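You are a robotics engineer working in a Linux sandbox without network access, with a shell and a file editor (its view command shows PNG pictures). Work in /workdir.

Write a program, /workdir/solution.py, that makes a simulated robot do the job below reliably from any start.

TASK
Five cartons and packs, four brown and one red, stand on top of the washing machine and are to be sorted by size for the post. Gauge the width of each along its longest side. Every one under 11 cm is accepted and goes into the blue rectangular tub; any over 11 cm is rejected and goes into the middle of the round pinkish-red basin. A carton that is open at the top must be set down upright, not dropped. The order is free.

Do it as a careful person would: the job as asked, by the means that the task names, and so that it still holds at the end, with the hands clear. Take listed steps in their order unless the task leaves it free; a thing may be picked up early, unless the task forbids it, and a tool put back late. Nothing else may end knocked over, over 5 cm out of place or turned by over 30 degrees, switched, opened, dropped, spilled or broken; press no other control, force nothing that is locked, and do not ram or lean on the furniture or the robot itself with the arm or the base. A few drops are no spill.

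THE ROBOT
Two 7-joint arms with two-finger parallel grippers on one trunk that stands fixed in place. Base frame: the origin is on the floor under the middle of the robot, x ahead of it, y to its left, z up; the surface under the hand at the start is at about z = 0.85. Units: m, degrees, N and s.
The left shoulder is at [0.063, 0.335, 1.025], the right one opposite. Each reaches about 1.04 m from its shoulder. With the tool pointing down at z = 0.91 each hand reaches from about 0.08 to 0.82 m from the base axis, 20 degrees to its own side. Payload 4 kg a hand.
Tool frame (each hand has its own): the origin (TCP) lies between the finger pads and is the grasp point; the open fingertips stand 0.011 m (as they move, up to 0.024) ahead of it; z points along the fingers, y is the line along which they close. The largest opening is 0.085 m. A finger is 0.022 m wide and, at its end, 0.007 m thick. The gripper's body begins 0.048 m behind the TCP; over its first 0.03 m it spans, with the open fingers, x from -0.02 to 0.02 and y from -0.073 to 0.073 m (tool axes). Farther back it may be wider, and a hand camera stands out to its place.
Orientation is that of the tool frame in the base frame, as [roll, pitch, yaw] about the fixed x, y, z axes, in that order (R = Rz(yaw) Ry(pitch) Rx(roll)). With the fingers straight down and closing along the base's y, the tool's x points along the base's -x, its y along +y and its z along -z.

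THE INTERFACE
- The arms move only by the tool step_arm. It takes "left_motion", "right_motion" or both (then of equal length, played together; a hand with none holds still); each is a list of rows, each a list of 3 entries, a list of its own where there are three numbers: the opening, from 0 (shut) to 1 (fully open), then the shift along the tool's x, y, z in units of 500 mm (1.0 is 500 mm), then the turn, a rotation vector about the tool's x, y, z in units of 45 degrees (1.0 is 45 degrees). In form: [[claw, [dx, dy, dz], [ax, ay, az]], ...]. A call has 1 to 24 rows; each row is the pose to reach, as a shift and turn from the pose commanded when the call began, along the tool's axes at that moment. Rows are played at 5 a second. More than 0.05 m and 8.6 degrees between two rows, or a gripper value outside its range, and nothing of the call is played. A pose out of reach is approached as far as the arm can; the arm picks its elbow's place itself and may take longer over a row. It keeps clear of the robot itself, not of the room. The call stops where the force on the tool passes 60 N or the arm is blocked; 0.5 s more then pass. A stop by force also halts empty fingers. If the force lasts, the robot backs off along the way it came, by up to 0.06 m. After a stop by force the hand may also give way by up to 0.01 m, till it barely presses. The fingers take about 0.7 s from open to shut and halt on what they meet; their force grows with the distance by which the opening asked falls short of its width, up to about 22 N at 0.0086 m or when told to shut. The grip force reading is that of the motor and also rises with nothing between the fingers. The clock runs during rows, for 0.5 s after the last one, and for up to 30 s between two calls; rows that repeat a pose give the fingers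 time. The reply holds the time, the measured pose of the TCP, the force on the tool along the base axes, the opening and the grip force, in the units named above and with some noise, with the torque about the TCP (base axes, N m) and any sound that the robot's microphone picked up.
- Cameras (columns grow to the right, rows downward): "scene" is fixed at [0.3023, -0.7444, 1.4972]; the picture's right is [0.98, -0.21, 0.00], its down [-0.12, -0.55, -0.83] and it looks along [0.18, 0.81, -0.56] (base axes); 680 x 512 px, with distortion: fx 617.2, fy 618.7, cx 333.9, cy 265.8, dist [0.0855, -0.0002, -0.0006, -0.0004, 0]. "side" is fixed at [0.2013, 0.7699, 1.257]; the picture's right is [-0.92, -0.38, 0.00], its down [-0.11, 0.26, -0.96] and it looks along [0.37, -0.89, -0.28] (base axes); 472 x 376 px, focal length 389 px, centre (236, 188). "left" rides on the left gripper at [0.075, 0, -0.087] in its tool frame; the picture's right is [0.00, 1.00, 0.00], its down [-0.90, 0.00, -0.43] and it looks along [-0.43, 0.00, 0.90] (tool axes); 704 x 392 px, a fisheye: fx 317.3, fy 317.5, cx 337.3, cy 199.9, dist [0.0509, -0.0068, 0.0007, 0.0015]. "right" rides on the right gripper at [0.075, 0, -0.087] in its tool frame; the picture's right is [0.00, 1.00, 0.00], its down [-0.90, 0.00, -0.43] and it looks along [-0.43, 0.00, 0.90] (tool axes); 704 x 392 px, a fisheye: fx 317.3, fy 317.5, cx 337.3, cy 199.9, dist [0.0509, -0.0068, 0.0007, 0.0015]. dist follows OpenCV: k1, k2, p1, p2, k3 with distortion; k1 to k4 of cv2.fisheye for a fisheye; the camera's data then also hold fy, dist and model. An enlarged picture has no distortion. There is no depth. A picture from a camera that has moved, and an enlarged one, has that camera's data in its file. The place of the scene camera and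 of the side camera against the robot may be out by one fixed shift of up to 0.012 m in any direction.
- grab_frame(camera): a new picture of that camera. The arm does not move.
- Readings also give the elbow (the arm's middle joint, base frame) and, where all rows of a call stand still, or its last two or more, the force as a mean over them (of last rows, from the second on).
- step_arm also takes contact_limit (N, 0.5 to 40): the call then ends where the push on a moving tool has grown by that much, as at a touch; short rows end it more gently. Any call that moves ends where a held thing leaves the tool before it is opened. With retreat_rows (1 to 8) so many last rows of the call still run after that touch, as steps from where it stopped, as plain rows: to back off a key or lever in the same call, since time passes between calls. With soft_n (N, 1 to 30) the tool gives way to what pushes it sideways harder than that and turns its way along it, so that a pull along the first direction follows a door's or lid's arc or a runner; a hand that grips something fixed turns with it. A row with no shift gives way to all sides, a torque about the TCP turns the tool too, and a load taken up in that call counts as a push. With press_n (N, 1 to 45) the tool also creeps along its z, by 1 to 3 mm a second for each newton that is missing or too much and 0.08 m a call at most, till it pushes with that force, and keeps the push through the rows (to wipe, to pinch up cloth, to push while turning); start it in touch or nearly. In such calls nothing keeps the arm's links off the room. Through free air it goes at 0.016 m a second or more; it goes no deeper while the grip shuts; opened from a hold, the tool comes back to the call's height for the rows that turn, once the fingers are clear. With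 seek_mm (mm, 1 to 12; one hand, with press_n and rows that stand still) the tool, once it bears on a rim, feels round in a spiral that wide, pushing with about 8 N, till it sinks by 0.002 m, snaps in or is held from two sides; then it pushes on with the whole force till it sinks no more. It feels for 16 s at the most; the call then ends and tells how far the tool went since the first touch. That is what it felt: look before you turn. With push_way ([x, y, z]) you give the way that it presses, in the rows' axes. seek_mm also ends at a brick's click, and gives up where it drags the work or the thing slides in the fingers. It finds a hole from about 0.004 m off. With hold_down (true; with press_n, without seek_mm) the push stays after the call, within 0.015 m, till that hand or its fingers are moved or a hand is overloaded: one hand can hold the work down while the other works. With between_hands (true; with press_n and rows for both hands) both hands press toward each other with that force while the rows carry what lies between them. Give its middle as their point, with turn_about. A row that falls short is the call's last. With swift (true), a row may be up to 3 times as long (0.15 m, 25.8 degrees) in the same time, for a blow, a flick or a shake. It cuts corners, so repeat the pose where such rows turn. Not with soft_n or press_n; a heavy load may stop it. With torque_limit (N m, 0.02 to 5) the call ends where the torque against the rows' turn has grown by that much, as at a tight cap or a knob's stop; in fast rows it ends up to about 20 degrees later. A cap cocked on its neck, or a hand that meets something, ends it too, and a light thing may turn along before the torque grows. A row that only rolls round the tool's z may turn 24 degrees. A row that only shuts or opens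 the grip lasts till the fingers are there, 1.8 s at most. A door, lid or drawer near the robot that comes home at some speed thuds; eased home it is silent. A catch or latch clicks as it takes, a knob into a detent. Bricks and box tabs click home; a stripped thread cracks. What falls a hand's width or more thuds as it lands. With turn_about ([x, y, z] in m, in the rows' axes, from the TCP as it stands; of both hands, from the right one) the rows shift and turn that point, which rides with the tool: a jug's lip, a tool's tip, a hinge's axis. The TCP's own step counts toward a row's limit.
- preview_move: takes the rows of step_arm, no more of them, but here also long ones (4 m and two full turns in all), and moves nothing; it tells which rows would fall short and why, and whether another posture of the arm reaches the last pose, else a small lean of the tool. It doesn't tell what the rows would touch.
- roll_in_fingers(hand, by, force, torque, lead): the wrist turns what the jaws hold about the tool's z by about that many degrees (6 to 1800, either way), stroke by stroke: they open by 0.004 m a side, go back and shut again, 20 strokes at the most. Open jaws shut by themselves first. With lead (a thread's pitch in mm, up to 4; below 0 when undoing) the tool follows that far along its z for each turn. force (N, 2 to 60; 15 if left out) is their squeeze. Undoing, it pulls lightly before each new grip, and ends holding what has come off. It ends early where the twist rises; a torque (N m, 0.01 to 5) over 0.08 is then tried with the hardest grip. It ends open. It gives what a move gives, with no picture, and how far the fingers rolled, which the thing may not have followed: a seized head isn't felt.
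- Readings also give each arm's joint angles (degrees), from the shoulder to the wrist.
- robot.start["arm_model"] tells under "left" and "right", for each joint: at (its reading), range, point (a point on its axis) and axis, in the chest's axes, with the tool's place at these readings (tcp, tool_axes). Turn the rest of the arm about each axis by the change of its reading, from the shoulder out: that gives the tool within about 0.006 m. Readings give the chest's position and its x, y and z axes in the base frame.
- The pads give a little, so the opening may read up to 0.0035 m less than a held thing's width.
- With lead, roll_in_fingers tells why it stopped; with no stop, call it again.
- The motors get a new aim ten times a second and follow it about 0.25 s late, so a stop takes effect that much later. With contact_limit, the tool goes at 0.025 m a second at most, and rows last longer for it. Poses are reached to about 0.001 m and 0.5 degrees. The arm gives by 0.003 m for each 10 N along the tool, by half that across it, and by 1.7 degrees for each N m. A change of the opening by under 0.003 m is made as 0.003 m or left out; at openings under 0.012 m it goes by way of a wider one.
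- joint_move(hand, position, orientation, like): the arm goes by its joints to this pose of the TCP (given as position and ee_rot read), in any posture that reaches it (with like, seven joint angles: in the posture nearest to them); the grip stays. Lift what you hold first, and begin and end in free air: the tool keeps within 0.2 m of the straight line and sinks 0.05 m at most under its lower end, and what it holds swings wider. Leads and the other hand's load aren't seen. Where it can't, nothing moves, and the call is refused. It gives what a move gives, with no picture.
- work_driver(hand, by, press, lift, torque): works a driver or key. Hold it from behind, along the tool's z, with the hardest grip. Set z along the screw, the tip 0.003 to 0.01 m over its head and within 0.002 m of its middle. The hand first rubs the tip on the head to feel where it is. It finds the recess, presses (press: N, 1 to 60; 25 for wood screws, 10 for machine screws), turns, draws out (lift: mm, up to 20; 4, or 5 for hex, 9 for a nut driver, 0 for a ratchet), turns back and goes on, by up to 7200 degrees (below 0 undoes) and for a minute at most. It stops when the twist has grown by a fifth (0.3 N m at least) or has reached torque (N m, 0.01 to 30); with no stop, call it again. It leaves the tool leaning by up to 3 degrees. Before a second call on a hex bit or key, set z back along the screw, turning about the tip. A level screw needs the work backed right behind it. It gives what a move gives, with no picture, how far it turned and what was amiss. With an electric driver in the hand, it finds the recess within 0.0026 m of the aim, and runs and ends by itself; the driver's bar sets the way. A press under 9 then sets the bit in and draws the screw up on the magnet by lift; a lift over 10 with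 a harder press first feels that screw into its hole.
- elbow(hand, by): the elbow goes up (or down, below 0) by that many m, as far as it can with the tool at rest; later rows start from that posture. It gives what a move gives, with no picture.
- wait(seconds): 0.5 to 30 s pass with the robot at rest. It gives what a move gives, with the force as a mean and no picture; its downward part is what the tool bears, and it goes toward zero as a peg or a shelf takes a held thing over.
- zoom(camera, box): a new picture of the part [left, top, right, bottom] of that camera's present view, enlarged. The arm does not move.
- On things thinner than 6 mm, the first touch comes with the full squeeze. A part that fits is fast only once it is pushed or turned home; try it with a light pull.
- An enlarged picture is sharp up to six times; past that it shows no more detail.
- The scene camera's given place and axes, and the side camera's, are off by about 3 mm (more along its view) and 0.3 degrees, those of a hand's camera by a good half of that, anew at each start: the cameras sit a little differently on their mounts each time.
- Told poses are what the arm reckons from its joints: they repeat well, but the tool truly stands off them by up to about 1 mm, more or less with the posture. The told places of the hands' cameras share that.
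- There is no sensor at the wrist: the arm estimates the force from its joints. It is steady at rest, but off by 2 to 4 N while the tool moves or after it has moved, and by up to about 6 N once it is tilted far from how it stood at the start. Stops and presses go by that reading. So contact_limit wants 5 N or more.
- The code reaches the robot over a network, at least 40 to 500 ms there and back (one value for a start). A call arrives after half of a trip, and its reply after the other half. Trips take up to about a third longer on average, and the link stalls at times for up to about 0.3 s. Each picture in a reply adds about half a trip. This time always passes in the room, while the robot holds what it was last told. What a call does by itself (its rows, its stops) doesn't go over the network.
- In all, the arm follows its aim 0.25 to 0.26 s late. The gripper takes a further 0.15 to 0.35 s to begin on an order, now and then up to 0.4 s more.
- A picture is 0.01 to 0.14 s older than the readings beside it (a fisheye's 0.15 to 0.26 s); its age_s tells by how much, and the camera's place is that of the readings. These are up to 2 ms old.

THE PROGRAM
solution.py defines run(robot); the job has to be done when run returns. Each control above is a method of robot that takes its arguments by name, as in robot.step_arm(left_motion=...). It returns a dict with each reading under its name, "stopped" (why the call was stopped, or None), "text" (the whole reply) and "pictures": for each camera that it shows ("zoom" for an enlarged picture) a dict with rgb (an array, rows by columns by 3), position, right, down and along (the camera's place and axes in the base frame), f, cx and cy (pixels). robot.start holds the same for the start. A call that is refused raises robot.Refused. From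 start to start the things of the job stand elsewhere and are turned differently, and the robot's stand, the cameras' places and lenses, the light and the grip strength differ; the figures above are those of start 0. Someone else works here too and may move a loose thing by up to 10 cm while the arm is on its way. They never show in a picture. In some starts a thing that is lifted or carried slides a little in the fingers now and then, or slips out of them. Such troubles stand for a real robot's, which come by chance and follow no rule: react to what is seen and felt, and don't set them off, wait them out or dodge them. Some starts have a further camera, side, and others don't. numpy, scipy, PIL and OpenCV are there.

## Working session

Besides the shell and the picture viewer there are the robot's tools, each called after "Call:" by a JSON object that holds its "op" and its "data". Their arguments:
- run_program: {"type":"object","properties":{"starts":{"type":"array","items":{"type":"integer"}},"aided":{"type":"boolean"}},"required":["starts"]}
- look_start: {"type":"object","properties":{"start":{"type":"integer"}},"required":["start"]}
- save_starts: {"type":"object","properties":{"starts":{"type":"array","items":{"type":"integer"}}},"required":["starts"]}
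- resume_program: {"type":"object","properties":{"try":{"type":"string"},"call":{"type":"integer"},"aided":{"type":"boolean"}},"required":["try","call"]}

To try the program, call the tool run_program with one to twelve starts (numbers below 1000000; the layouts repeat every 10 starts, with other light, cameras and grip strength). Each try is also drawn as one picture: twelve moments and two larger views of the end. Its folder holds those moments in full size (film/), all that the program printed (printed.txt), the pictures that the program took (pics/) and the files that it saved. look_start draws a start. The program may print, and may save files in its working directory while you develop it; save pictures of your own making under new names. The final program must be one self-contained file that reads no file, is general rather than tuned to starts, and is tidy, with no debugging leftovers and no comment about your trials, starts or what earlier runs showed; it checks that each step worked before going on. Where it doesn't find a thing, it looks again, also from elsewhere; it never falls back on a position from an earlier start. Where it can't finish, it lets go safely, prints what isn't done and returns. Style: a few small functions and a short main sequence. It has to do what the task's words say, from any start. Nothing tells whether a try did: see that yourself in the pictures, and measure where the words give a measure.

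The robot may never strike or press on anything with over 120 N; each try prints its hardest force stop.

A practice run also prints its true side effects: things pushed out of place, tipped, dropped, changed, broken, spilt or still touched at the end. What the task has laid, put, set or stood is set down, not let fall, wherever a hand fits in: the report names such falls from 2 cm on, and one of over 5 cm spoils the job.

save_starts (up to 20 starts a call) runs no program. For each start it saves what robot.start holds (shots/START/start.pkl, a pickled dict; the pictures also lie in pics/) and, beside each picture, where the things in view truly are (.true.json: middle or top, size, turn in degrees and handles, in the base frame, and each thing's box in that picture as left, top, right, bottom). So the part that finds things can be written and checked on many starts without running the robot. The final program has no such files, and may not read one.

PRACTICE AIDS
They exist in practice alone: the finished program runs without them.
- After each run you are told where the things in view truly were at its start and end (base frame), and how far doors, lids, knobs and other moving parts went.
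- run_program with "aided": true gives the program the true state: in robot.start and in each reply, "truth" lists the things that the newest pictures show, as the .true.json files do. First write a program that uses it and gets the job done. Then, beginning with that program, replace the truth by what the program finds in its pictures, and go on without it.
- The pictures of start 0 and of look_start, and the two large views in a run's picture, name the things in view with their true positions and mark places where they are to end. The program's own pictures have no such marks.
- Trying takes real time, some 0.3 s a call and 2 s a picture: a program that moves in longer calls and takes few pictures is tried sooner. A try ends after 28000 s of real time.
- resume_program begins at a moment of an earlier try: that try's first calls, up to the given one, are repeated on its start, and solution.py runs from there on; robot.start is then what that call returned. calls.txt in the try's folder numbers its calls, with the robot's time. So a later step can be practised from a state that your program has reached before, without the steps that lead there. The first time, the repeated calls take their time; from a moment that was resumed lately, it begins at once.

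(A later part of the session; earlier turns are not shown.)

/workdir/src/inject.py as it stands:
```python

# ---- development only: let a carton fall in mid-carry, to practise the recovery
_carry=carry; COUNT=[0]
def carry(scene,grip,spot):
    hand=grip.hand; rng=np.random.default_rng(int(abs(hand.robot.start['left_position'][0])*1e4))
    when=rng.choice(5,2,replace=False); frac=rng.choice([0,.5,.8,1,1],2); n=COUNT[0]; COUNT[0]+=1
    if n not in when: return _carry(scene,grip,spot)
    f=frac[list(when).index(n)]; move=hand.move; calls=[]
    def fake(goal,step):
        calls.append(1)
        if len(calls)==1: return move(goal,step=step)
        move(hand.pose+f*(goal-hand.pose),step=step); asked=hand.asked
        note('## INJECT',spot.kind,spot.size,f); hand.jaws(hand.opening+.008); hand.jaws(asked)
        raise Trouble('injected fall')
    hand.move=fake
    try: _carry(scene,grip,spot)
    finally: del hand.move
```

```bash
cd /workdir; cat mk.sh; wc -l src/*.py; cat src/a_head.py src/b_see.py
```

```text
cat src/a_head.py src/b_see.py src/c_hand.py src/d_plan.py src/e_job.py > core.py
if [ "$1" = dev ]; then cat core.py src/dev.py > solution.py; fi
if [ "$1" = final ]; then cp core.py solution.py; fi
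if [ "$1" = inject ]; then cat core.py src/dev.py src/inject.py > solution.py; fi
  103 src/a_head.py
  105 src/aided.py
  215 src/b_see.py
  174 src/c_hand.py
  145 src/d_plan.py
   54 src/dev.py
  238 src/e_job.py
   17 src/inject.py
 1051 total
"""Gauge the cartons on the washing machine and sort them: under 11 cm to the tub, over it to the basin."""
from contextlib import suppress
from dataclasses import dataclass, replace
from itertools import islice, product

import cv2
import numpy as np
from scipy.optimize import minimize
from scipy.spatial.transform import Rotation

TOP = 0.85          # height of the washing machine's top
LIMIT = 0.11        # longest side that is still accepted
FLOOR = 0.004       # thickness of a container's floor
JAWS = 0.085        # largest opening
WRIST = 0.31        # from the TCP back to the wrist
UPPER, FORE = 0.421, 0.314  # upper arm and forearm
SHOULDER = np.array([0.063, 0.335, 1.025])
CABINET = (0.53, 1.335)     # beyond this x the wrist stays under this z, clear of the wall cabinet


class Trouble(Exception):
    """A step did not go as planned; the hand backs off and the top is looked over again."""


def unit(degrees):
    return np.array([np.cos(np.radians(degrees)), np.sin(np.radians(degrees))])


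def frame(degrees):
    """Rows: the directions along and across a yaw."""
    return np.array([unit(degrees), unit(degrees + 90)])


def wrap(angle, period=360):
    return (angle + period / 2) % period - period / 2


# ---------------------------------------------------------------- things

SQUARE = np.array([[1, 1], [-1, 1], [-1, -1], [1, -1]])
ARC = np.concatenate([SQUARE * unit(angle) for angle in np.linspace(3, 87, 7)])


@dataclass(eq=False)
class Thing:
    """An upright box or bowl. kind: brown, red, tub or basin; yaw is that of its long side."""
    kind: str
    xy: np.ndarray
    yaw: float
    size: np.ndarray
    base: float = TOP

    @property
    def top(self):
        return self.base + self.size[2]

    @property
    def hollow(self):
        return self.kind in ("tub", "basin")

    @property
    def rounding(self):
        return {"tub": 0.025, "basin": self.size[1] / 2}.get(self.kind, 0.0)

    @property
    def taper(self):
        """By how much a container's foot is narrower than its rim, on each side."""
        return {"tub": 0.15, "basin": 0.45}.get(self.kind, 0.0) * self.size[2]

    def local(self, xy):
        return (xy - self.xy) @ frame(self.yaw).T

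    def outside(self, xy):
        """Signed distance from the outline, seen from above."""
        q = np.abs(self.local(xy)) - self.size[:2] / 2 + self.rounding
        return np.linalg.norm(np.maximum(q, 0), axis=-1) + np.minimum(q.max(-1), 0) - self.rounding

    def gap(self, points):
        """Room between this thing and points that come down from above, beside it or into it."""
        side, above = self.outside(points[:, :2]), points[:, 2] - self.top
        if self.hollow and side[np.argmin(above)] < 0:
            side = self.taper * np.minimum(above, 0) / self.size[2] - side - 0.002
        return np.maximum(side, above).min()

    def corners(self):
        """Points whose convex hull is the thing."""
        rings = {"brown": [(0, 0), (1, 0)], "red": [(0, 0), (0.64, 0), (1, 0.007)],
                 "tub": [(0, self.taper), (1, 0)], "basin": [(0, self.taper), (0.45, 0.018), (1, 0)]}[self.kind]
        level, inset = np.array(rings).T[:, :, None, None]
        arc = ARC if self.hollow else SQUARE
        ring = np.sign(arc) * (self.size[:2] / 2 - self.rounding) + arc * (self.rounding - inset)
        height = np.broadcast_to(self.base + level * self.size[2], ring[..., :1].shape)
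        return np.concatenate([self.xy + ring @ frame(self.yaw), height], axis=2).reshape(-1, 3)

    def sole(self):
        """Points that cover the underside."""
        grid = np.array(list(product(np.linspace(-0.5, 0.5, 9), repeat=2)))
        return np.c_[self.xy + grid * self.size[:2] @ frame(self.yaw), np.full(len(grid), self.base)]


def room(points, things):
    return min([thing.gap(points) for thing in things], default=1.0)


# ---------------------------------------------------------------- seeing
# Each picture is laid flat on the plane of the top, 1 mm to a cell. There a thing covers the shadow that it
# would cast from the camera, and it is found by fitting that shadow to its colour in all views at once.

ORIGIN, CELLS = np.array([0.15, -0.65]), (1150, 1300)
MIDDLE = np.array([[0.42, -0.33], [0.90, 0.21]])    # corners of what lies ahead of the robot, taken for the top at first
BOWLS = {"tub": np.array([0.20, 0.14, 0.055]), "basin": np.array([0.24, 0.24, 0.099])}


def cell(xy):
    return (xy - ORIGIN) * 1000


def ramp(value, low, high):
    return np.clip((value - low) / (high - low), 0, 1)


def project(picture, points):
    """Pixels of points in a hand camera's fisheye picture."""
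    seen = (points - picture["position"]) @ np.array([picture["right"], picture["down"], picture["along"]]).T
    radius = np.linalg.norm(seen[..., :2], axis=-1, keepdims=True) + 1e-9
    angle = np.minimum(np.arctan2(radius, seen[..., 2:]), 1.5)
    bent = angle * np.polyval([*picture["dist"][::-1], 1], angle ** 2)
    return seen[..., :2] / radius * bent * [picture["f"], picture["fy"]] + [picture["cx"], picture["cy"]]


def paint(image, points, value):
    """Fill the convex hull of the points."""
    cv2.fillConvexPoly(image, cv2.convexHull(np.round(points * 16).astype(np.int32)), value, shift=4)
    return image


def hulls(mask):
    """The mask with each of its patches filled out to a convex one."""
    filled = np.zeros(mask.shape, np.float32)
    for contour in cv2.findContours(mask.astype(np.uint8), cv2.RETR_EXTERNAL, cv2.CHAIN_APPROX_SIMPLE)[0]:
        paint(filled, contour, 1)
    return filled


def mostly_within(mask, area):
    """What lies within the area of the mask, with the whole of each patch that lies mostly within it."""
    _, patch = cv2.connectedComponents(mask.astype(np.uint8))
    share = np.bincount(patch.ravel(), area.ravel()) / np.bincount(patch.ravel())
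    return mask & ((share[patch] > 0.4) | (area > 0))


def shrunk(image, by):
    return cv2.erode(image, np.ones((2 * by + 1, 2 * by + 1)))


class View:
    """One hand camera's picture as votes for (above 0) and against (below 0) each kind of thing."""

    def __init__(self, picture, hidden, top=None):
        self.eye = picture["position"]
        rows, columns = np.mgrid[4.5:CELLS[1]:10, 4.5:CELLS[0]:10]
        plane = np.dstack([ORIGIN[0] + columns / 1000, ORIGIN[1] + rows / 1000, np.full(rows.shape, TOP)])
        pixels = cv2.resize(project(picture, plane).astype(np.float32), CELLS)
        clear = cv2.circle(np.zeros(picture["rgb"].shape[:2], np.uint8), (int(picture["cx"]), int(picture["cy"])),
                           int(1.16 * picture["f"]), 1, cv2.FILLED)
        for points in hidden:
            paint(clear, project(picture, points), 0)
        self.seen = cv2.remap(shrunk(clear, 4), pixels, None, cv2.INTER_NEAREST) > 0
        self.weight = self.seen * cv2.resize((0.1 / np.sum((plane - self.eye) ** 2, axis=2)).astype(np.float32), CELLS)
        smooth = cv2.GaussianBlur(picture["rgb"].astype(np.float32), (0, 0), 0.8)
        red, green, blue = cv2.split(np.log(cv2.remap(smooth, pixels, None, cv2.INTER_LINEAR) + 4))
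        self.colour = np.dstack([red - green, green - blue + 0.08 * (green - 5), green])
        self.colour -= self.white(MIDDLE if top is None else top)
        redness, yellowness, light = cv2.split(self.colour)
        self.bare = (self.seen * ramp(yellowness, 0.13, 0.09) * ramp(np.abs(redness - 0.05), 0.28, 0.18)
                     * ramp(light, -0.7, -0.45))

    def white(self, top):
        """The colour of the bare top: the lighter half of what is nearly grey there."""
        (left, near), (right, far) = cell(top[[0, -1]]).astype(int)
        sample = self.colour[near:far:3, left:right:3][self.seen[near:far:3, left:right:3]]
        grey = sample[(np.abs(sample[:, 0] - 0.05) < 0.2) & (np.abs(sample[:, 1] - 0.05) < 0.2)]
        if len(grey) < 100:
            raise Trouble("the top is not in view")
        grey = grey[grey[:, 1] < np.percentile(grey[:, 1], 25) + 0.08]
        return np.median(grey[grey[:, 2] >= np.median(grey[:, 2])], axis=0)

    def vote(self, top):
        """Sort the colours. Brown counts only in patches that lie on the top, as the floor looks the same."""
        redness, yellowness, light = cv2.split(self.colour)
        on_top = paint(np.zeros_like(light), cell(top), 1)
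        blue = ramp(redness, -0.15, -0.3) * self.seen
        pink = ramp(redness - np.maximum(yellowness - 0.05, 0) * 1.5, 0.2, 0.34) * self.seen
        scarlet = ramp(redness, 0.75, 1.0)
        plain = (1 - pink) * (1 - blue) * self.seen
        card = ramp(yellowness, 0.025, 0.06) * plain
        patches = np.maximum(mostly_within((card > 0.9) & (light > -0.55), on_top), on_top * (card > 0.9))
        brown = ramp(yellowness, 0.09, 0.13) * patches * plain
        lit = brown * ramp(light, -0.7, -0.5)
        label = shrunk(hulls(patches), 3) * (1 - brown)
        gap = shrunk(self.bare * (1 - card) * (1 - label) * on_top, 5) * (self.weight > 0.45)
        inside = np.maximum(ramp(light, -0.45, -0.7) * ramp(yellowness, 0.18, 0.12), 0.5 * card * (1 - brown))
        wall = pink * (0.5 + 0.5 * scarlet) - 0.25 * (1 - pink)
        mouth = inside * plain * on_top - 0.35 * self.bare * (1 - card) - pink - 0.3 * (blue + brown)
        tub, basin, against = hulls(blue > 0.5), hulls(pink > 0.5), np.maximum(self.bare, 0.3)
        votes = {"brown": 0.6 * brown + 0.4 * lit + 0.3 * label * card - (1 - label) * (self.bare + 0.2 * (blue + pink)) - 4 * gap,
                 "lit": lit - self.bare * (1 - label),
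                 "red": wall, "mouth": mouth - wall,
                 "tub": tub - (1 - tub) * against, "basin": pink * (1 - scarlet) - (1 - basin) * against}
        self.votes = {kind: ((vote - 0.02) * self.weight).astype(np.float32) for kind, vote in votes.items()}
        return self

    def shadow(self, corners):
        scale = (self.eye[2] - TOP) / np.maximum(self.eye[2] - corners[:, 2:], 0.01)
        return cell(self.eye[:2] + (corners[:, :2] - self.eye[:2]) * scale)

    def tally(self, corners, image):
        """The sum of an image within the shadow of these corners."""
        shadow = self.shadow(corners)
        left, near = np.clip(shadow.min(axis=0).astype(int), 0, np.subtract(CELLS, 1))
        right, far = np.maximum(shadow.max(axis=0).astype(int) + 2, [left + 1, near + 1])
        part = image[near:far, left:right]
        return cv2.sumElems(part * paint(np.zeros_like(part), shadow - [left, near], 1))[0]


def cover(views, things, kinds=("brown", "lit", "red", "mouth")):
    """Take known things out of the votes for these kinds; red walls still bound a brown carton before them."""
    for view, thing, kind in product(views, things, kinds):
        corners = replace(thing, size=thing.size + [0.005, 0.005, 0.002]).corners()
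        paint(view.votes[kind], view.shadow(corners[-4:] if (thing.kind, kind) == ("red", "brown") else corners), 0)


def cover_behind(views, bowls):
    """Take the part of the top that a container hides out of the votes for brown."""
    for view, bowl in product(views, bowls):
        corners = bowl.corners()
        shown = paint(np.ones_like(view.weight), view.shadow(corners), 0)
        view.votes["brown"] *= paint(shown, view.shadow(corners[:len(ARC)]), 1)


def outline(views):
    """Corners of the washing machine's top, from its front against the floor and its long left edge."""
    (left, near), (right, middle), (_, far) = cell(np.array([[0.42, -0.25], [0.85, 0.15], [0.85, 0.42]])).astype(int)
    bare = np.sum([view.bare for view in views], axis=0) > 0.8 * np.sum([view.seen for view in views], axis=0)
    front = ORIGIN[0] + np.argmax(bare[near:middle].mean(axis=0) > 0.4) / 1000
    steps = [np.abs(cv2.blur(cv2.Sobel(view.colour, -1, 0, 1), (5, 5))).sum(axis=2) * view.seen for view in views]
    side = 0.15 + np.argmax(np.median(np.array(steps)[:, middle:far, left:right], axis=2).sum(axis=0)) / 1000
    return np.array(list(product((front, front + 0.55), (side - 0.60, side))))


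def support(thing, views):
    """The votes for a thing within its shadows; the red carton's open mouth has votes of its own."""
    corners = thing.corners()
    parts = [(corners, thing.kind)] + [(corners[-4:], "mouth")] * (thing.kind == "red")
    return sum(view.tally(part, view.votes[kind]) for view in views for part, kind in parts)


def agreement(thing, views):
    """The mean vote within what shows of a thing's shadows: high where it is just what the pictures show."""
    shown = sum(view.tally(thing.corners(), view.weight * (view.votes[thing.kind] != 0)) for view in views)
    return support(thing, views) / (shown + 100)


def changed(thing, by):
    """The thing shifted along and across, turned and, by any further numbers, resized."""
    size = np.maximum(thing.size + np.pad(by[3:], (0, 6 - len(by))), 0.013)
    yaw = thing.yaw + np.degrees(by[2] / max(size[0], 0.05))
    return replace(thing, xy=thing.xy + by[:2] @ frame(thing.yaw), yaw=yaw, size=size)


def fit(thing, views, step, sides=0, turns=20):
    """Fit a thing to the views by short steps, so that it cannot leap to a neighbour or swallow it."""
    count, score = 3 + sides, support(thing, views)
    for turn in range(turns):
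        simplex = np.vstack([np.zeros(count), (-1) ** turn * step * np.eye(count)])
        best = minimize(lambda by: -support(changed(thing, by), views), simplex[0], method="Nelder-Mead",
                        bounds=[(-3 * step, 3 * step)] * count,
                        options={"initial_simplex": simplex, "xatol": step / 12, "fatol": np.inf, "maxfev": 14 * count})
        thing, gain, score = changed(thing, best.x), -best.fun - score, -best.fun
        if turn and gain < 0.002 * abs(score):
            break
    return thing


def best_fit(guesses, views, step, sides=0):
    fits = [fit(guess, views, step, sides) for guess in guesses]
    return fit(max(fits, key=lambda thing: support(thing, views)), views, 0.002, sides)


def peak(views, kind, width):
    """The place where the votes for a kind are densest over a square of this width, and their mean there."""
    total = cv2.blur(np.sum([view.votes[kind] for view in views], axis=0), (width, width))
    _, height, _, place = cv2.minMaxLoc(total)
    return ORIGIN + np.array(place) / 1000, height


def find_bowl(kind, views):
    xy, _ = peak(views, kind, 130)
    bowl = best_fit([Thing(kind, xy, yaw, BOWLS[kind]) for yaw in (0, 60, 120)], views, 0.015)
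    return bowl if agreement(bowl, views) > 0.45 else None


def find_cartons(kind, clue, views, count, base=TOP):
    """Up to so many cartons of one colour, each grown from a small one where the clue's votes are densest."""
    found = []
    seed, step = ([0.04, 0.03, 0.02], 0.004) if kind == "brown" else ([0.10, 0.05, 0.07], 0.01)
    for _ in range(count + 3):
        xy, strength = peak(views, clue, 25)
        if len(found) >= count or strength < 0.35:
            break
        carton = best_fit([Thing(kind, xy, yaw, np.array(seed), base) for yaw in (0, 60, 120)], views, step, 3)
        if carton.size[1] > carton.size[0]:
            carton = replace(carton, yaw=carton.yaw + 90, size=carton.size[[1, 0, 2]])
        if np.median(carton.size) > 0.03 and agreement(carton, views) > 0.3:
            found.append(carton)
            cover(views, [carton])
        cover(views, [carton, Thing(kind, xy, 0, np.array([0.02, 0.02, 0]))], [clue])
    return found
```

```bash
cd /workdir; cat src/c_hand.py src/d_plan.py
```

```text
# ---------------------------------------------------------------- hands
# A pose is [x, y, z, heading, tilt]: the camera looks along the heading, the fingers lean that way by the tilt.

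def axes(pose):
    return Rotation.from_euler("ZY", [pose[3], -pose[4]], degrees=True).as_matrix() * [-1, 1, -1]


def raised(pose, by):
    return pose + [0, 0, by, 0, 0]


def wrist(pose):
    return pose[:3] - WRIST * axes(pose)[:, 2]


def tip(opening):
    """How far the fingertips stand ahead of the TCP."""
    return np.sqrt(0.057 ** 2 - (opening / 2 - 0.005) ** 2) - 0.032


def gripper_parts(opening):
    """Boxes (low and high corner, tool frame) that hold the fingers, knuckles, body and fittings."""
    y, z = opening / 2, tip(opening)
    finger = [[[-0.011, y, z - 0.044], [0.011, y + 0.0135, z]],
              [[-0.020, y, z - 0.052], [0.020, y + 0.024, z - 0.044]],
              [[-0.020, y, -0.110], [0.020, y + 0.031, z - 0.052]]]
    body = [[[-0.038, -0.038, -0.200], [0.038, 0.038, -0.092]],
            [[-0.020, -y, -0.100], [0.020, y, -0.048]],
            [[-0.055, -0.018, -0.135], [-0.030, 0.018, -0.083]],
            [[0.060, -0.015, -0.125], [0.102, 0.015, -0.078]]]
    return np.concatenate([finger, np.multiply(finger, [1, -1, 1]), body])


def gripper_points(pose, opening):
    """Points on each part of the gripper, in the base frame."""
    low, high = gripper_parts(opening).swapaxes(0, 1)[:, :, None]
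    return pose[:3] + (low + list(product((0, 0.5, 1), repeat=3)) * (high - low)) @ axes(pose).T


class Hand:
    def __init__(self, robot, side):
        self.robot, self.side = robot, side
        self.sign = 1 if side == "left" else -1
        self.shoulder = SHOULDER * [1, self.sign, 1]
        self.asked = JAWS
        self.read(robot.start)

    def read(self, reply):
        position = reply[self.side + "_position"]
        self.axes = Rotation.from_euler("xyz", reply[self.side + "_ee_rot"], degrees=True).as_matrix()
        self.joints = reply[self.side + "_joint angles"]
        wound = self.bearing(position) + self.sign * (180 - self.joints[6])
        heading = wound + wrap(np.degrees(np.arctan2(-self.axes[0, 1], self.axes[1, 1])) - wound)
        tilt = np.degrees(np.arctan2(unit(heading) @ self.axes[:2, 2], -self.axes[2, 2]))
        self.pose = np.array([*position, heading, tilt])
        self.opening = reply[self.side + "_opening"]
        self.squeeze = reply[self.side + "_finger_force"]

    def bearing(self, point):
        x, y = point[:2] - self.shoulder[:2]
        return np.degrees(np.arctan2(y, x))

    def mirrored(self, pose):
        """This hand's counterpart of a pose of the left hand."""
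        return np.multiply(pose, [1, self.sign, 1, self.sign, 1])

    def unwind(self, pose):
        """The same pose with its heading counted within the last joint's range."""
        bearing = self.bearing(wrist(pose))
        return np.array([*pose[:3], bearing + self.sign * (self.sign * (pose[3] - bearing) % 360), pose[4]])

    def posture(self, pose):
        """Rough joint angles for a pose, with the elbow up."""
        arm, bearing = wrist(pose) - self.shoulder, self.bearing(wrist(pose))
        bend = np.arccos(np.clip((arm @ arm - UPPER ** 2 - FORE ** 2) / (2 * UPPER * FORE), -1, 1))
        lean = np.arccos(arm[2] / np.linalg.norm(arm)) - np.arctan2(np.sin(bend), UPPER / FORE + np.cos(bend))
        flex = np.arccos(np.r_[np.sin(lean + bend) * unit(bearing), np.cos(lean + bend)] @ axes(pose)[:, 2])
        return np.r_[-self.sign * bearing, np.degrees([lean, 0, bend, 0, flex]), 180 - self.sign * (pose[3] - bearing)]

    def reaches(self, pose, roll_limit=158):
        bend, _, flex, roll = self.posture(pose)[3:]
        return 19 < bend < 135 and flex < 111 and abs(roll) < roll_limit

    def feasible(self, pose):
        """The pose, kept under the wall cabinet and drawn towards the shoulder till the arm reaches it."""
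        x, _, z = wrist(pose)
        pose = raised(pose, -max(0, z - CABINET[1] - 5 * max(0, CABINET[0] - x)))
        outward = np.r_[unit(self.bearing(wrist(pose))), 0, 0, 0]
        nearer = (pose - by * outward for by in np.arange(0, 0.2, 0.003))
        return next((near for near in nearer if self.reaches(near, np.inf)), pose)

    def route(self, goals, step):
        """Poses for rows through the goals, eased at both ends."""
        stops = [self.pose, *goals]
        line = np.concatenate([np.linspace(a, b, 30)[1:] for a, b in zip(stops, stops[1:])])
        line = np.array([self.pose, *map(self.feasible, line)])
        moves = np.diff(line, axis=0)
        effort = np.maximum(np.linalg.norm(moves[:, :3], axis=1) / step, np.linalg.norm(moves[:, 3:], axis=1) / 7.5)
        done = np.r_[0, np.cumsum(effort + 1e-9)]
        pace = np.r_[0.4, np.ones(int(done[-1]) + 1), 0.4]
        marks = np.cumsum(pace) / pace.sum() * done[-1]
        return np.stack([np.interp(marks, done, column) for column in line.T], axis=1)

    def rows(self, poses):
        return [[self.asked / JAWS, (self.axes.T @ (pose[:3] - self.pose[:3]) / 0.5).tolist(),
                 (Rotation.from_matrix(self.axes.T @ axes(pose)).as_rotvec(degrees=True) / 45).tolist()]
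                for pose in poses]

    def move(self, *goals, step=0.04):
        stopped = play({self: self.route(goals, step)})
        if stopped:
            raise Trouble(f"the {self.side} hand did not get there ({stopped})")

    def lower(self, *goals, step, force):
        """Go gently through the goals or to a touch on the way; tells whether it got there."""
        return not play({self: self.route(goals, step)}, contact_limit=force)

    def swing(self, goal):
        """Go by the joints to a pose in free air, with the elbow up."""
        turn = Rotation.from_matrix(axes(goal)).as_euler("xyz", degrees=True)
        with suppress(self.robot.Refused):
            self.read(self.robot.joint_move(hand=self.side, position=goal[:3].tolist(), orientation=turn.tolist(),
                                            like=self.posture(goal).tolist()))

    def jaws(self, opening):
        self.asked = float(np.clip(opening, 0, JAWS))
        self.read(self.robot.step_arm(**{self.side + "_motion": [[self.asked / JAWS, [0, 0, 0], [0, 0, 0]]] * 4}))

    def holds(self):
        return self.squeeze > 2.0 and self.opening > self.asked + 0.0005

    def clench(self, tries):
        """Close in small steps, which cannot crush a carton, till the squeeze is firm."""
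        for _ in range(tries):
            if self.holds() and self.squeeze > 5:
                return
            self.jaws(self.asked - 0.0032)
        if not self.holds():
            raise Trouble("there is nothing between the fingers")

    def look(self, top, held=None):
        """A view from the hand's camera, less what the gripper and a held carton hide."""
        picture = self.robot.grab_frame(camera=self.side)["pictures"][self.side]
        hidden = list(gripper_points(self.pose, self.opening)[:7])
        return View(picture, hidden + ([replace(held, size=held.size + 0.008).corners()] if held else []), top)


def play(routes, **options):
    """Run the hands through their routes together; returns why they were stopped, if they were."""
    count = max(map(len, routes.values()))
    robot = next(iter(routes)).robot
    for chunk in np.array_split(np.arange(count), -(-count // 22)):
        poses = {hand: route[np.minimum(chunk, len(route) - 1)] for hand, route in routes.items()}
        try:
            reply = robot.step_arm(**{hand.side + "_motion": hand.rows(poses[hand]) for hand in routes}, **options)
        except robot.Refused:
            return "refused"
        for hand in routes:
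            hand.read(reply)
        if reply["stopped"]:
            return reply["stopped"]
        if any(np.linalg.norm((hand.pose - poses[hand][-1]) / [1, 1, 1, 600, 600]) > 0.008 for hand in routes):
            return "out of reach"
    return None


def retire(hands, station):
    """Take empty hands to a station high on their own sides; an arm that falls short or is twisted is set right."""
    stopped = play({hand: hand.route([hand.mirrored(station)], 0.045) for hand in hands})
    for hand in hands:
        if stopped == "out of reach" or (not stopped and abs(hand.joints[2]) > 50):
            hand.swing(hand.mirrored(station))


# ---------------------------------------------------------------- planning

class Grip:
    """A way to hold a carton across one side: the pads on its middle, the gripper's body above its top."""

    def __init__(self, hand, carton, turn, tilt, play):
        self.hand, self.turn, self.tilt, self.play = hand, turn, tilt, play
        self.width = carton.size[1 if turn % 180 == 0 else 0]
        self.spread = min(JAWS, self.width + play)
        cos, sin = unit(tilt)
        ahead = tip(min(self.width, JAWS))
        tips = ahead * cos + 0.011 * abs(sin)
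        depth = 0.029 if carton.kind == "red" else 0.024 * cos - 0.012 * abs(sin)
        self.height = max(tips + 0.007, carton.size[2] - depth)
        self.offset = (min(carton.size[2] - self.height + tips, 0.037) / 2 - ahead) * sin

    def pose(self, carton):
        heading = carton.yaw + self.turn
        xy = carton.xy + self.offset * unit(heading)
        return self.hand.unwind(np.array([*xy, carton.base + self.height, heading, self.tilt]))

    def above(self, carton, by):
        """The pose with the TCP this far above the carton's top."""
        return raised(self.pose(carton), carton.size[2] + by - self.height)

    def hover(self, carton):
        """The pose with the open fingers well above everything that stands on the top."""
        return self.above(carton, max(TOP + 0.14 - carton.top, 0.07))

    def room(self, carton, things, opening):
        return room(gripper_points(self.pose(carton), opening).reshape(-1, 3), things)

    def held(self, carton):
        """The carton where the hand has it now."""
        x, y, z, heading, _ = self.hand.pose
        return replace(carton, xy=[x, y] - self.offset * unit(heading), yaw=heading - self.turn, base=z - self.height)


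def grips(carton, hands, tilts, plays=(0.022, 0.014)):
    every = [Grip(hand, carton, *way) for hand in hands for way in product((0, 90, 180, 270), tilts, plays)]
    return [grip for grip in every if grip.width < JAWS - 0.008]


def turned_round(spot):
    return [spot, replace(spot, yaw=spot.yaw + 180)]


def tub_spots(carton, scene):
    """Places in the tub, best first: crosswise in a close row on its floor, then on top of low cartons."""
    tub, packed = scene.tub, scene.packed
    towards = tub.local(packed[0].xy)[0] if packed else unit(tub.yaw) @ [1, -0.5]
    spots = []
    for along, turn in product(np.arange(0.07, -0.07, -0.001) * np.copysign(1, towards), (90, 0)):
        spot = replace(carton, xy=tub.xy + along * unit(tub.yaw), yaw=tub.yaw + turn, base=TOP + FLOOR)
        under = [thing for thing in packed if thing.outside(spot.sole()[:, :2]).min() < 0.002]
        spot.base = max([thing.top for thing in under], default=spot.base)
        if tub.gap(spot.sole()) < 0.003 or spot.base > tub.top - 0.002:
            continue
        if not under:
            spots.append((turn == 0, spot))
            continue
        bearers = [thing for thing in under if thing.top > spot.base - 0.006]
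        borne = np.mean(np.min([thing.outside(spot.sole()[:, :2]) for thing in bearers], axis=0) < 0.004)
        space = min(room(spot.sole(), [tub] + [thing for thing in packed if thing not in under]), 0.025)
        if borne > 0.6:
            spots.append((20 * (spot.base - TOP) + 0.2 * (1 - borne) + 0.05 * (turn == 0) - space, spot))
    return [spot for _, spot in sorted(spots, key=lambda pair: pair[0])]


def way_in(grip, spot, scene):
    """A place next to the spot where the carton can come down with more room past the edges round it."""
    taller = [thing for thing in scene.others() if thing.top > spot.base + 0.008]
    shifts = sorted(np.linspace(-0.01, 0.01, 11), key=abs)
    return max((replace(spot, xy=spot.xy + shift * unit(scene.tub.yaw)) for shift in shifts),
               key=lambda way: min(room(way.sole(), taller), grip.room(way, taller, grip.width) + 0.007, 0.013))


def can_set(grip, spot, things):
    """Whether the hand reaches the spot and has room there to let go."""
    pose = grip.pose(spot)
    rim = max([thing.top for thing in things if thing.outside(spot.xy) < 0], default=spot.base)
    return (grip.hand.reaches(pose) and grip.hand.reaches(raised(pose, rim + 0.03 - spot.base))
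            and grip.room(spot, things, grip.width + 0.007) > 0.0)


def basin_spot(carton, grip, basin):
    """The middle of the basin, with the fingers leaning away from the shoulder."""
    heading = grip.hand.bearing(basin.xy) + 180
    return replace(carton, xy=basin.xy, yaw=heading - grip.turn, base=TOP + 0.015)


def final_spot(carton, grip, scene):
    """Where this grip can leave the carton for good, or None."""
    if carton.size.max() > LIMIT:
        spot = basin_spot(carton, grip, scene.basin)
        return spot if grip.hand.reaches(raised(grip.pose(spot), 0.03)) else None
    things = scene.others(carton)
    for spot in tub_spots(carton, scene):
        if any(can_set(g, spot, things) for g in grips(carton, scene.hands, [0], [0])):
            options = [s for s in turned_round(spot) if can_set(grip, s, things)]
            return min(options, key=lambda s: abs(grip.pose(s)[3] - grip.pose(carton)[3]), default=None)
    return None


def open_spots(carton, grip, scene):
    """Bare places within easy reach of both hands, to set the carton down for another grip."""
    things = scene.others(carton)
    places = np.array(list(product(np.arange(0.44, 0.60, 0.02), np.arange(-0.10, 0.11, 0.02))))
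    free = np.min([thing.outside(places) for thing in things] + [places[:, 0] - scene.top[0, 0] + 0.015], axis=0)
    free = np.minimum(free, 0.09) - 0.05 * np.linalg.norm(places - carton.xy, axis=1)
    for xy, turn in product(places[np.argsort(-free)[:20]], (0, 45, -45, 90, -90)):
        spot = replace(carton, xy=xy, yaw=carton.yaw + turn, base=TOP)
        if can_set(grip, spot, things) and room(spot.sole(), things) > 0.02:
            yield spot


def grip_cost(carton, grip, scene):
    """Low for tall cartons, upright fingers, room all round and a way that was not tried before."""
    pose, space = grip.pose(carton), grip.room(carton, scene.others(carton), grip.spread)
    cost = 0.02 * abs(grip.tilt) + abs(pose[3] - grip.hand.pose[3]) / 1800 - 20 * grip.play
    cost += 800 * max(0, 0.008 - space) + 10 * max(0, 0.03 - space) - 8 * (carton.size[2] > 0.04)
    for tried in scene.tried:
        alike = np.abs(pose - tried) < [0.02, 0.02, 0.02, 20, 8]
        cost += alike[:3].all() + 0.8 * alike.all()
    if carton.size.max() > LIMIT:
        cost += 5 * (np.linalg.norm(scene.basin.xy - grip.hand.shoulder[:2]) - 0.9)
    return cost


def choose(scene):
    """The next carton and its grip; one that takes it straight to its place, where there is one."""
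    options = [(grip_cost(carton, grip, scene), carton, grip) for carton in scene.waiting
               for grip in grips(carton, scene.hands, (-30, -35, 0) if carton.size.max() > LIMIT else (0, -20, 20, -30))
               if grip.hand.reaches(grip.pose(carton)) and grip.hand.reaches(grip.hover(carton))]
    best, plan = np.inf, None
    for cost, carton, grip in sorted(options, key=lambda option: option[0]):
        if cost > best:
            break
        spot = final_spot(carton, grip, scene)
        if spot is None:
            cost, spot = cost + 1.5 + grip.width, next(open_spots(carton, grip, scene), None)
        if spot is not None and cost < best:
            best, plan = cost, (carton, grip)
    return plan
```

```bash
cd /workdir; cat src/e_job.py; cat chk.py; cat ed.py
```

```text
# ---------------------------------------------------------------- the job

CARTONS = {"red": 1, "brown": 4}
LOOKOUTS = [[0.40, 0.12, 1.16, 295, 8], [0.47, 0.34, 1.15, 295, 12], [0.48, 0.24, 1.08, 190, 0], [0.52, 0.17, 1.04, 300, 15]]
PARKED = [0.30, 0.48, 1.15, 295, 0]


class Scene:
    """What is known of the top and of the things on it."""

    def __init__(self, robot):
        self.hands = [Hand(robot, side) for side in ("left", "right")]
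        self.top = self.tub = self.basin = None
        self.waiting, self.packed, self.rejected, self.tried = [], [], [], []

    def others(self, carton=None):
        return [thing for thing in (self.tub, self.basin, *self.waiting, *self.packed) if thing is not carton]

    def missing(self, kind):
        return CARTONS[kind] - sum(carton.kind == kind for carton in self.waiting + self.packed + self.rejected)

    def note_tub(self, tub):
        """Take the tub's place as seen; if it was moved, the cartons in it went along."""
        if self.packed and shifted(self.tub, tub) > 0.008:
            turn = wrap(tub.yaw - self.tub.yaw, 180)
            self.packed = [replace(carton, xy=tub.xy + (carton.xy - self.tub.xy) @ frame(turn), yaw=carton.yaw + turn)
                           for carton in self.packed]
        self.tub = tub

    def survey(self):
        """Look the top over with both hands, from more places while something is not accounted for."""
        views, self.waiting = [], []
        for lookout in LOOKOUTS:
            retire(self.hands, lookout)
            views += [hand.look(self.top) for hand in self.hands]
            if len(views) > 2 and self.interpret(views):
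                return
        if self.tub and self.basin:
            self.search_bowls(views)

    def interpret(self, views):
        """Find the containers and the cartons that are not sorted yet; tells whether all are accounted for."""
        self.top = outline(views) if self.top is None else self.top
        tub, basin = (find_bowl(kind, [view.vote(self.top) for view in views]) for kind in BOWLS)
        self.waiting = []
        if tub is None or basin is None:
            return False
        self.note_tub(tub)
        self.basin = basin
        cover(views, [basin], ["red", "mouth"])
        cover(views, self.packed)
        cover(views, [tub], ["lit"])
        cover_behind(views, [tub, basin])
        for kind, clue in (("red", "red"), ("brown", "lit")):
            found = find_cartons(kind, clue, views, self.missing(kind))
            self.waiting += [carton for carton in found if tub.outside(carton.xy) > 0 or carton.size.max() > LIMIT]
        return not any(self.missing(kind) for kind in CARTONS)

    def search_bowls(self, views):
        """Note the cartons that have slipped out of the fingers into their own container."""
        cover([view.vote(self.top) for view in views], self.waiting + self.packed)
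        for kind, clue in (("red", "mouth"), ("brown", "brown")):
            for carton in find_cartons(kind, clue, views, self.missing(kind), TOP + FLOOR):
                self.file(carton)

    def file(self, carton):
        """Count the carton as sorted if it lies where its size sends it; tells whether it does."""
        if carton.size.max() > LIMIT:
            bowl, group, inside = self.basin, self.rejected, np.linalg.norm(carton.xy - self.basin.xy) < 0.03
        else:
            bowl, group, inside = self.tub, self.packed, self.tub.outside(carton.xy) < -0.015
        if inside:
            group.append(carton)
            print(f"a {carton.kind} carton of {100 * carton.size.max():.1f} cm is in the {bowl.kind}")
        return inside

    def close_view(self, hand, carton, held=False):
        """The hand's view of a carton, with the other cartons beside it left out."""
        view = hand.look(self.top, carton if held else None).vote(self.top)
        cover([view], [thing for thing in self.waiting + self.packed if thing.top > carton.base + 0.008])
        cover([view], self.packed, ["tub"])
        return [view]


def shifted(thing, seen):
    """How far the ends of a thing have gone."""
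    turn = wrap(seen.yaw - thing.yaw, 180) * (thing.kind != "basin")
    return np.hypot(np.linalg.norm(seen.xy - thing.xy), np.radians(turn) * thing.size[0] / 2)


def find_again(thing, views, slack, least=0.15):
    """The thing as these views show it; it has to be about where it was."""
    seen = fit(thing, views, 0.003)
    if shifted(thing, seen) > slack or agreement(seen, views) < least:
        raise Trouble(f"the {thing.kind} {'' if thing.hollow else 'carton '}is not where it was expected")
    return seen


def reach_for(scene, carton, grip):
    """Bring the open fingers round the carton, looking on the way and gauging it from close by."""
    hand = grip.hand
    hand.asked = grip.spread
    hand.move(grip.hover(carton))
    carton = find_again(carton, scene.close_view(hand, carton), 0.015, least=0.3)
    if not hand.lower(grip.above(carton, 0.035), step=0.005, force=10):
        raise Trouble("something is in the way of the hand")
    views = scene.close_view(hand, carton)
    carton = fit(find_again(carton, views, 0.01), views, 0.001, sides=2, turns=2)
    grip = Grip(hand, carton, grip.turn, grip.tilt, grip.play)
    hand.asked = grip.spread
    hand.lower(grip.above(carton, 0.025), step=0.003, force=8)
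    hand.lower(grip.pose(carton), step=0.002, force=8)
    if hand.pose[2] > grip.pose(carton)[2] + 0.003:
        raise Trouble("the fingers touched something on their way down")
    find_again(carton, scene.close_view(hand, carton), 0.016, least=-1)
    return carton, grip


def take(carton, grip):
    """Grip the carton; the width that the fingers feel corrects its gauge."""
    hand = grip.hand
    hand.clench(12)
    more = hand.opening + 0.001 - grip.width
    if abs(more) > 0.012:
        raise Trouble("the fingers do not feel the width that was seen")
    grip.width += more
    return replace(carton, size=carton.size + [more, more, 0])


def carry(scene, grip, spot):
    """Lift the carton over what stands on the way and bring it above the spot."""
    hand = grip.hand
    way = hand.route([grip.pose(replace(spot, base=TOP + 0.1))], 0.02)[:, :2]
    level = max([spot.base + 0.02] + [thing.top for thing in scene.others() if thing.outside(way).min() < 0.1]) + 0.02
    over = grip.pose(replace(spot, base=level))
    for goal in (raised(hand.pose, max(0, over[2] - hand.pose[2])), over):
        hand.move(goal, step=0.028)
        hand.clench(1)


def touch_down(scene, grip, spot):
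    """Lower the carton till it bears, and return it as it stands then."""
    hand, goal, way = grip.hand, grip.pose(spot), grip.pose(way_in(grip, spot, scene))
    if hand.lower(raised(way, hand.pose[2] - way[2]), raised(way, 0.012), step=0.005, force=8):
        hand.lower(raised(goal, 0.006), raised(goal, TOP - 0.005 - spot.base), step=0.002, force=5)
    if not hand.holds():
        raise Trouble("the carton has left the fingers")
    return grip.held(spot)


def let_go(hand):
    """Open the fingers a little and rise clear of everything; knuckles that jam on a rim are freed first."""
    free = min(JAWS, hand.opening + 0.008)
    hand.jaws(free)
    if hand.opening < free - 0.003:
        hand.jaws(hand.opening - 0.004)
        hand.move(raised(hand.pose, 0.007), step=0.004)
        hand.jaws(free)
    hand.move(raised(hand.pose, max(0, TOP + 0.14 - hand.pose[2])), step=0.02)


def deliver(scene, grip, spot):
    """Bring the held carton to its spot, and see that it lies there."""
    hand = grip.hand
    bowl = next((thing for thing in (scene.tub, scene.basin) if thing.outside(spot.xy) < 0), None)
    carry(scene, grip, spot)
    if bowl:
        find_again(bowl, scene.close_view(hand, grip.held(spot), held=True), 0.027)
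    carton = touch_down(scene, grip, spot)
    if carton.base > spot.base + 0.025:
        raise Trouble("something is in the way of the carton")
    let_go(hand)
    views = scene.close_view(hand, carton)
    if agreement(carton, views) < 0.2:
        carton = find_again(carton, views, 0.025)
    if bowl and not scene.file(carton):
        raise Trouble(f"the carton did not come to lie well in the {bowl.kind}")


def put_back(scene, grip, carton):
    """Bring a carton that is still held down where it was taken, or else on another bare place."""
    for spot in [carton, *islice(open_spots(carton, grip, scene), 0, 40, 15)]:
        with suppress(Trouble):
            carry(scene, grip, spot)
            if touch_down(scene, grip, spot).base < spot.base + 0.025:
                return
        if not grip.hand.holds():
            return
    grip.hand.lower(grip.pose(replace(grip.held(carton), base=TOP - 0.005)), step=0.003, force=6)


def transfer(scene, carton, grip):
    hand = grip.hand
    scene.waiting.remove(carton)
    scene.tried.append(grip.pose(carton))
    retire([idle for idle in scene.hands if idle is not hand], PARKED)
    carton, grip = reach_for(scene, carton, grip)
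    carton = take(carton, grip)
    try:
        deliver(scene, grip, final_spot(carton, grip, scene) or next(open_spots(carton, grip, scene), carton))
    except Trouble:
        if hand.holds():
            put_back(scene, grip, carton)
        raise


def withdraw(hand):
    """Let go and go back to the hand's own side."""
    if hand.pose[2] < TOP + 0.135:
        with suppress(Trouble):
            let_go(hand)
    hand.asked = JAWS
    retire([hand], LOOKOUTS[0])


def report(scene):
    for kind, count in CARTONS.items():
        left = count - sum(carton.kind == kind for carton in scene.packed + scene.rejected)
        if left:
            print(f"not done: {left} {kind} of {count} not sorted")


def run(robot):
    scene = Scene(robot)
    for _ in range(20):
        plan = None
        try:
            scene.survey()
            plan = choose(scene)
            if plan is None:
                break
            transfer(scene, *plan)
        except Trouble as trouble:
            print(trouble)
        if plan:
            withdraw(plan[1].hand)
    report(scene)
import sys,glob,re
for d in sorted(sum([glob.glob(f'runs/{a}*') for a in sys.argv[1:]],[])):
    T=open(d+'/details.txt').read().split('\n')
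    J=[list(map(int,m.group(1).split(','))) for l in T if (m:=re.search(r' J \[(.*?)\]',l))]
    ag=[(float(l.split()[-1]),l.split()[1]) for l in T if l.startswith('   look') and '/10 ' not in l]
    sh=[(float(m.group(1))/float(m.group(2)),l.split()[1]) for l in T if (m:=re.search(r'shift ([\d.]+)/(\d+)',l))]
    print(d[5:],'plans',sum(l.startswith('PLAN') for l in T),'|j3|',max(abs(j[2]) for j in J),'j4',min(j[3] for j in J),'j6',max(j[5] for j in J),'minagree',min(ag),'maxshift',['%.2f@%s'%x for x in sorted(sh)[-2:]],
      'tilt',max([int(m.group(1)) for l in T if 'truth' in l and (m:=re.search(r'tilt (\d+)',l))]),[l[3:60] for l in T if l.startswith('##') and ' is in the ' not in l.replace('is in the way','')],'JM'*any('JOINT' in l for l in T),[l[-80:] for l in T if 'thud' in l or 'out of reach' in l][:2])
def sub(path,a,b):
    path='src/'+path; s=open(path).read(); assert s.count(a)==1,(path,a,s.count(a)); open(path,'w').write(s.replace(a,b))
```

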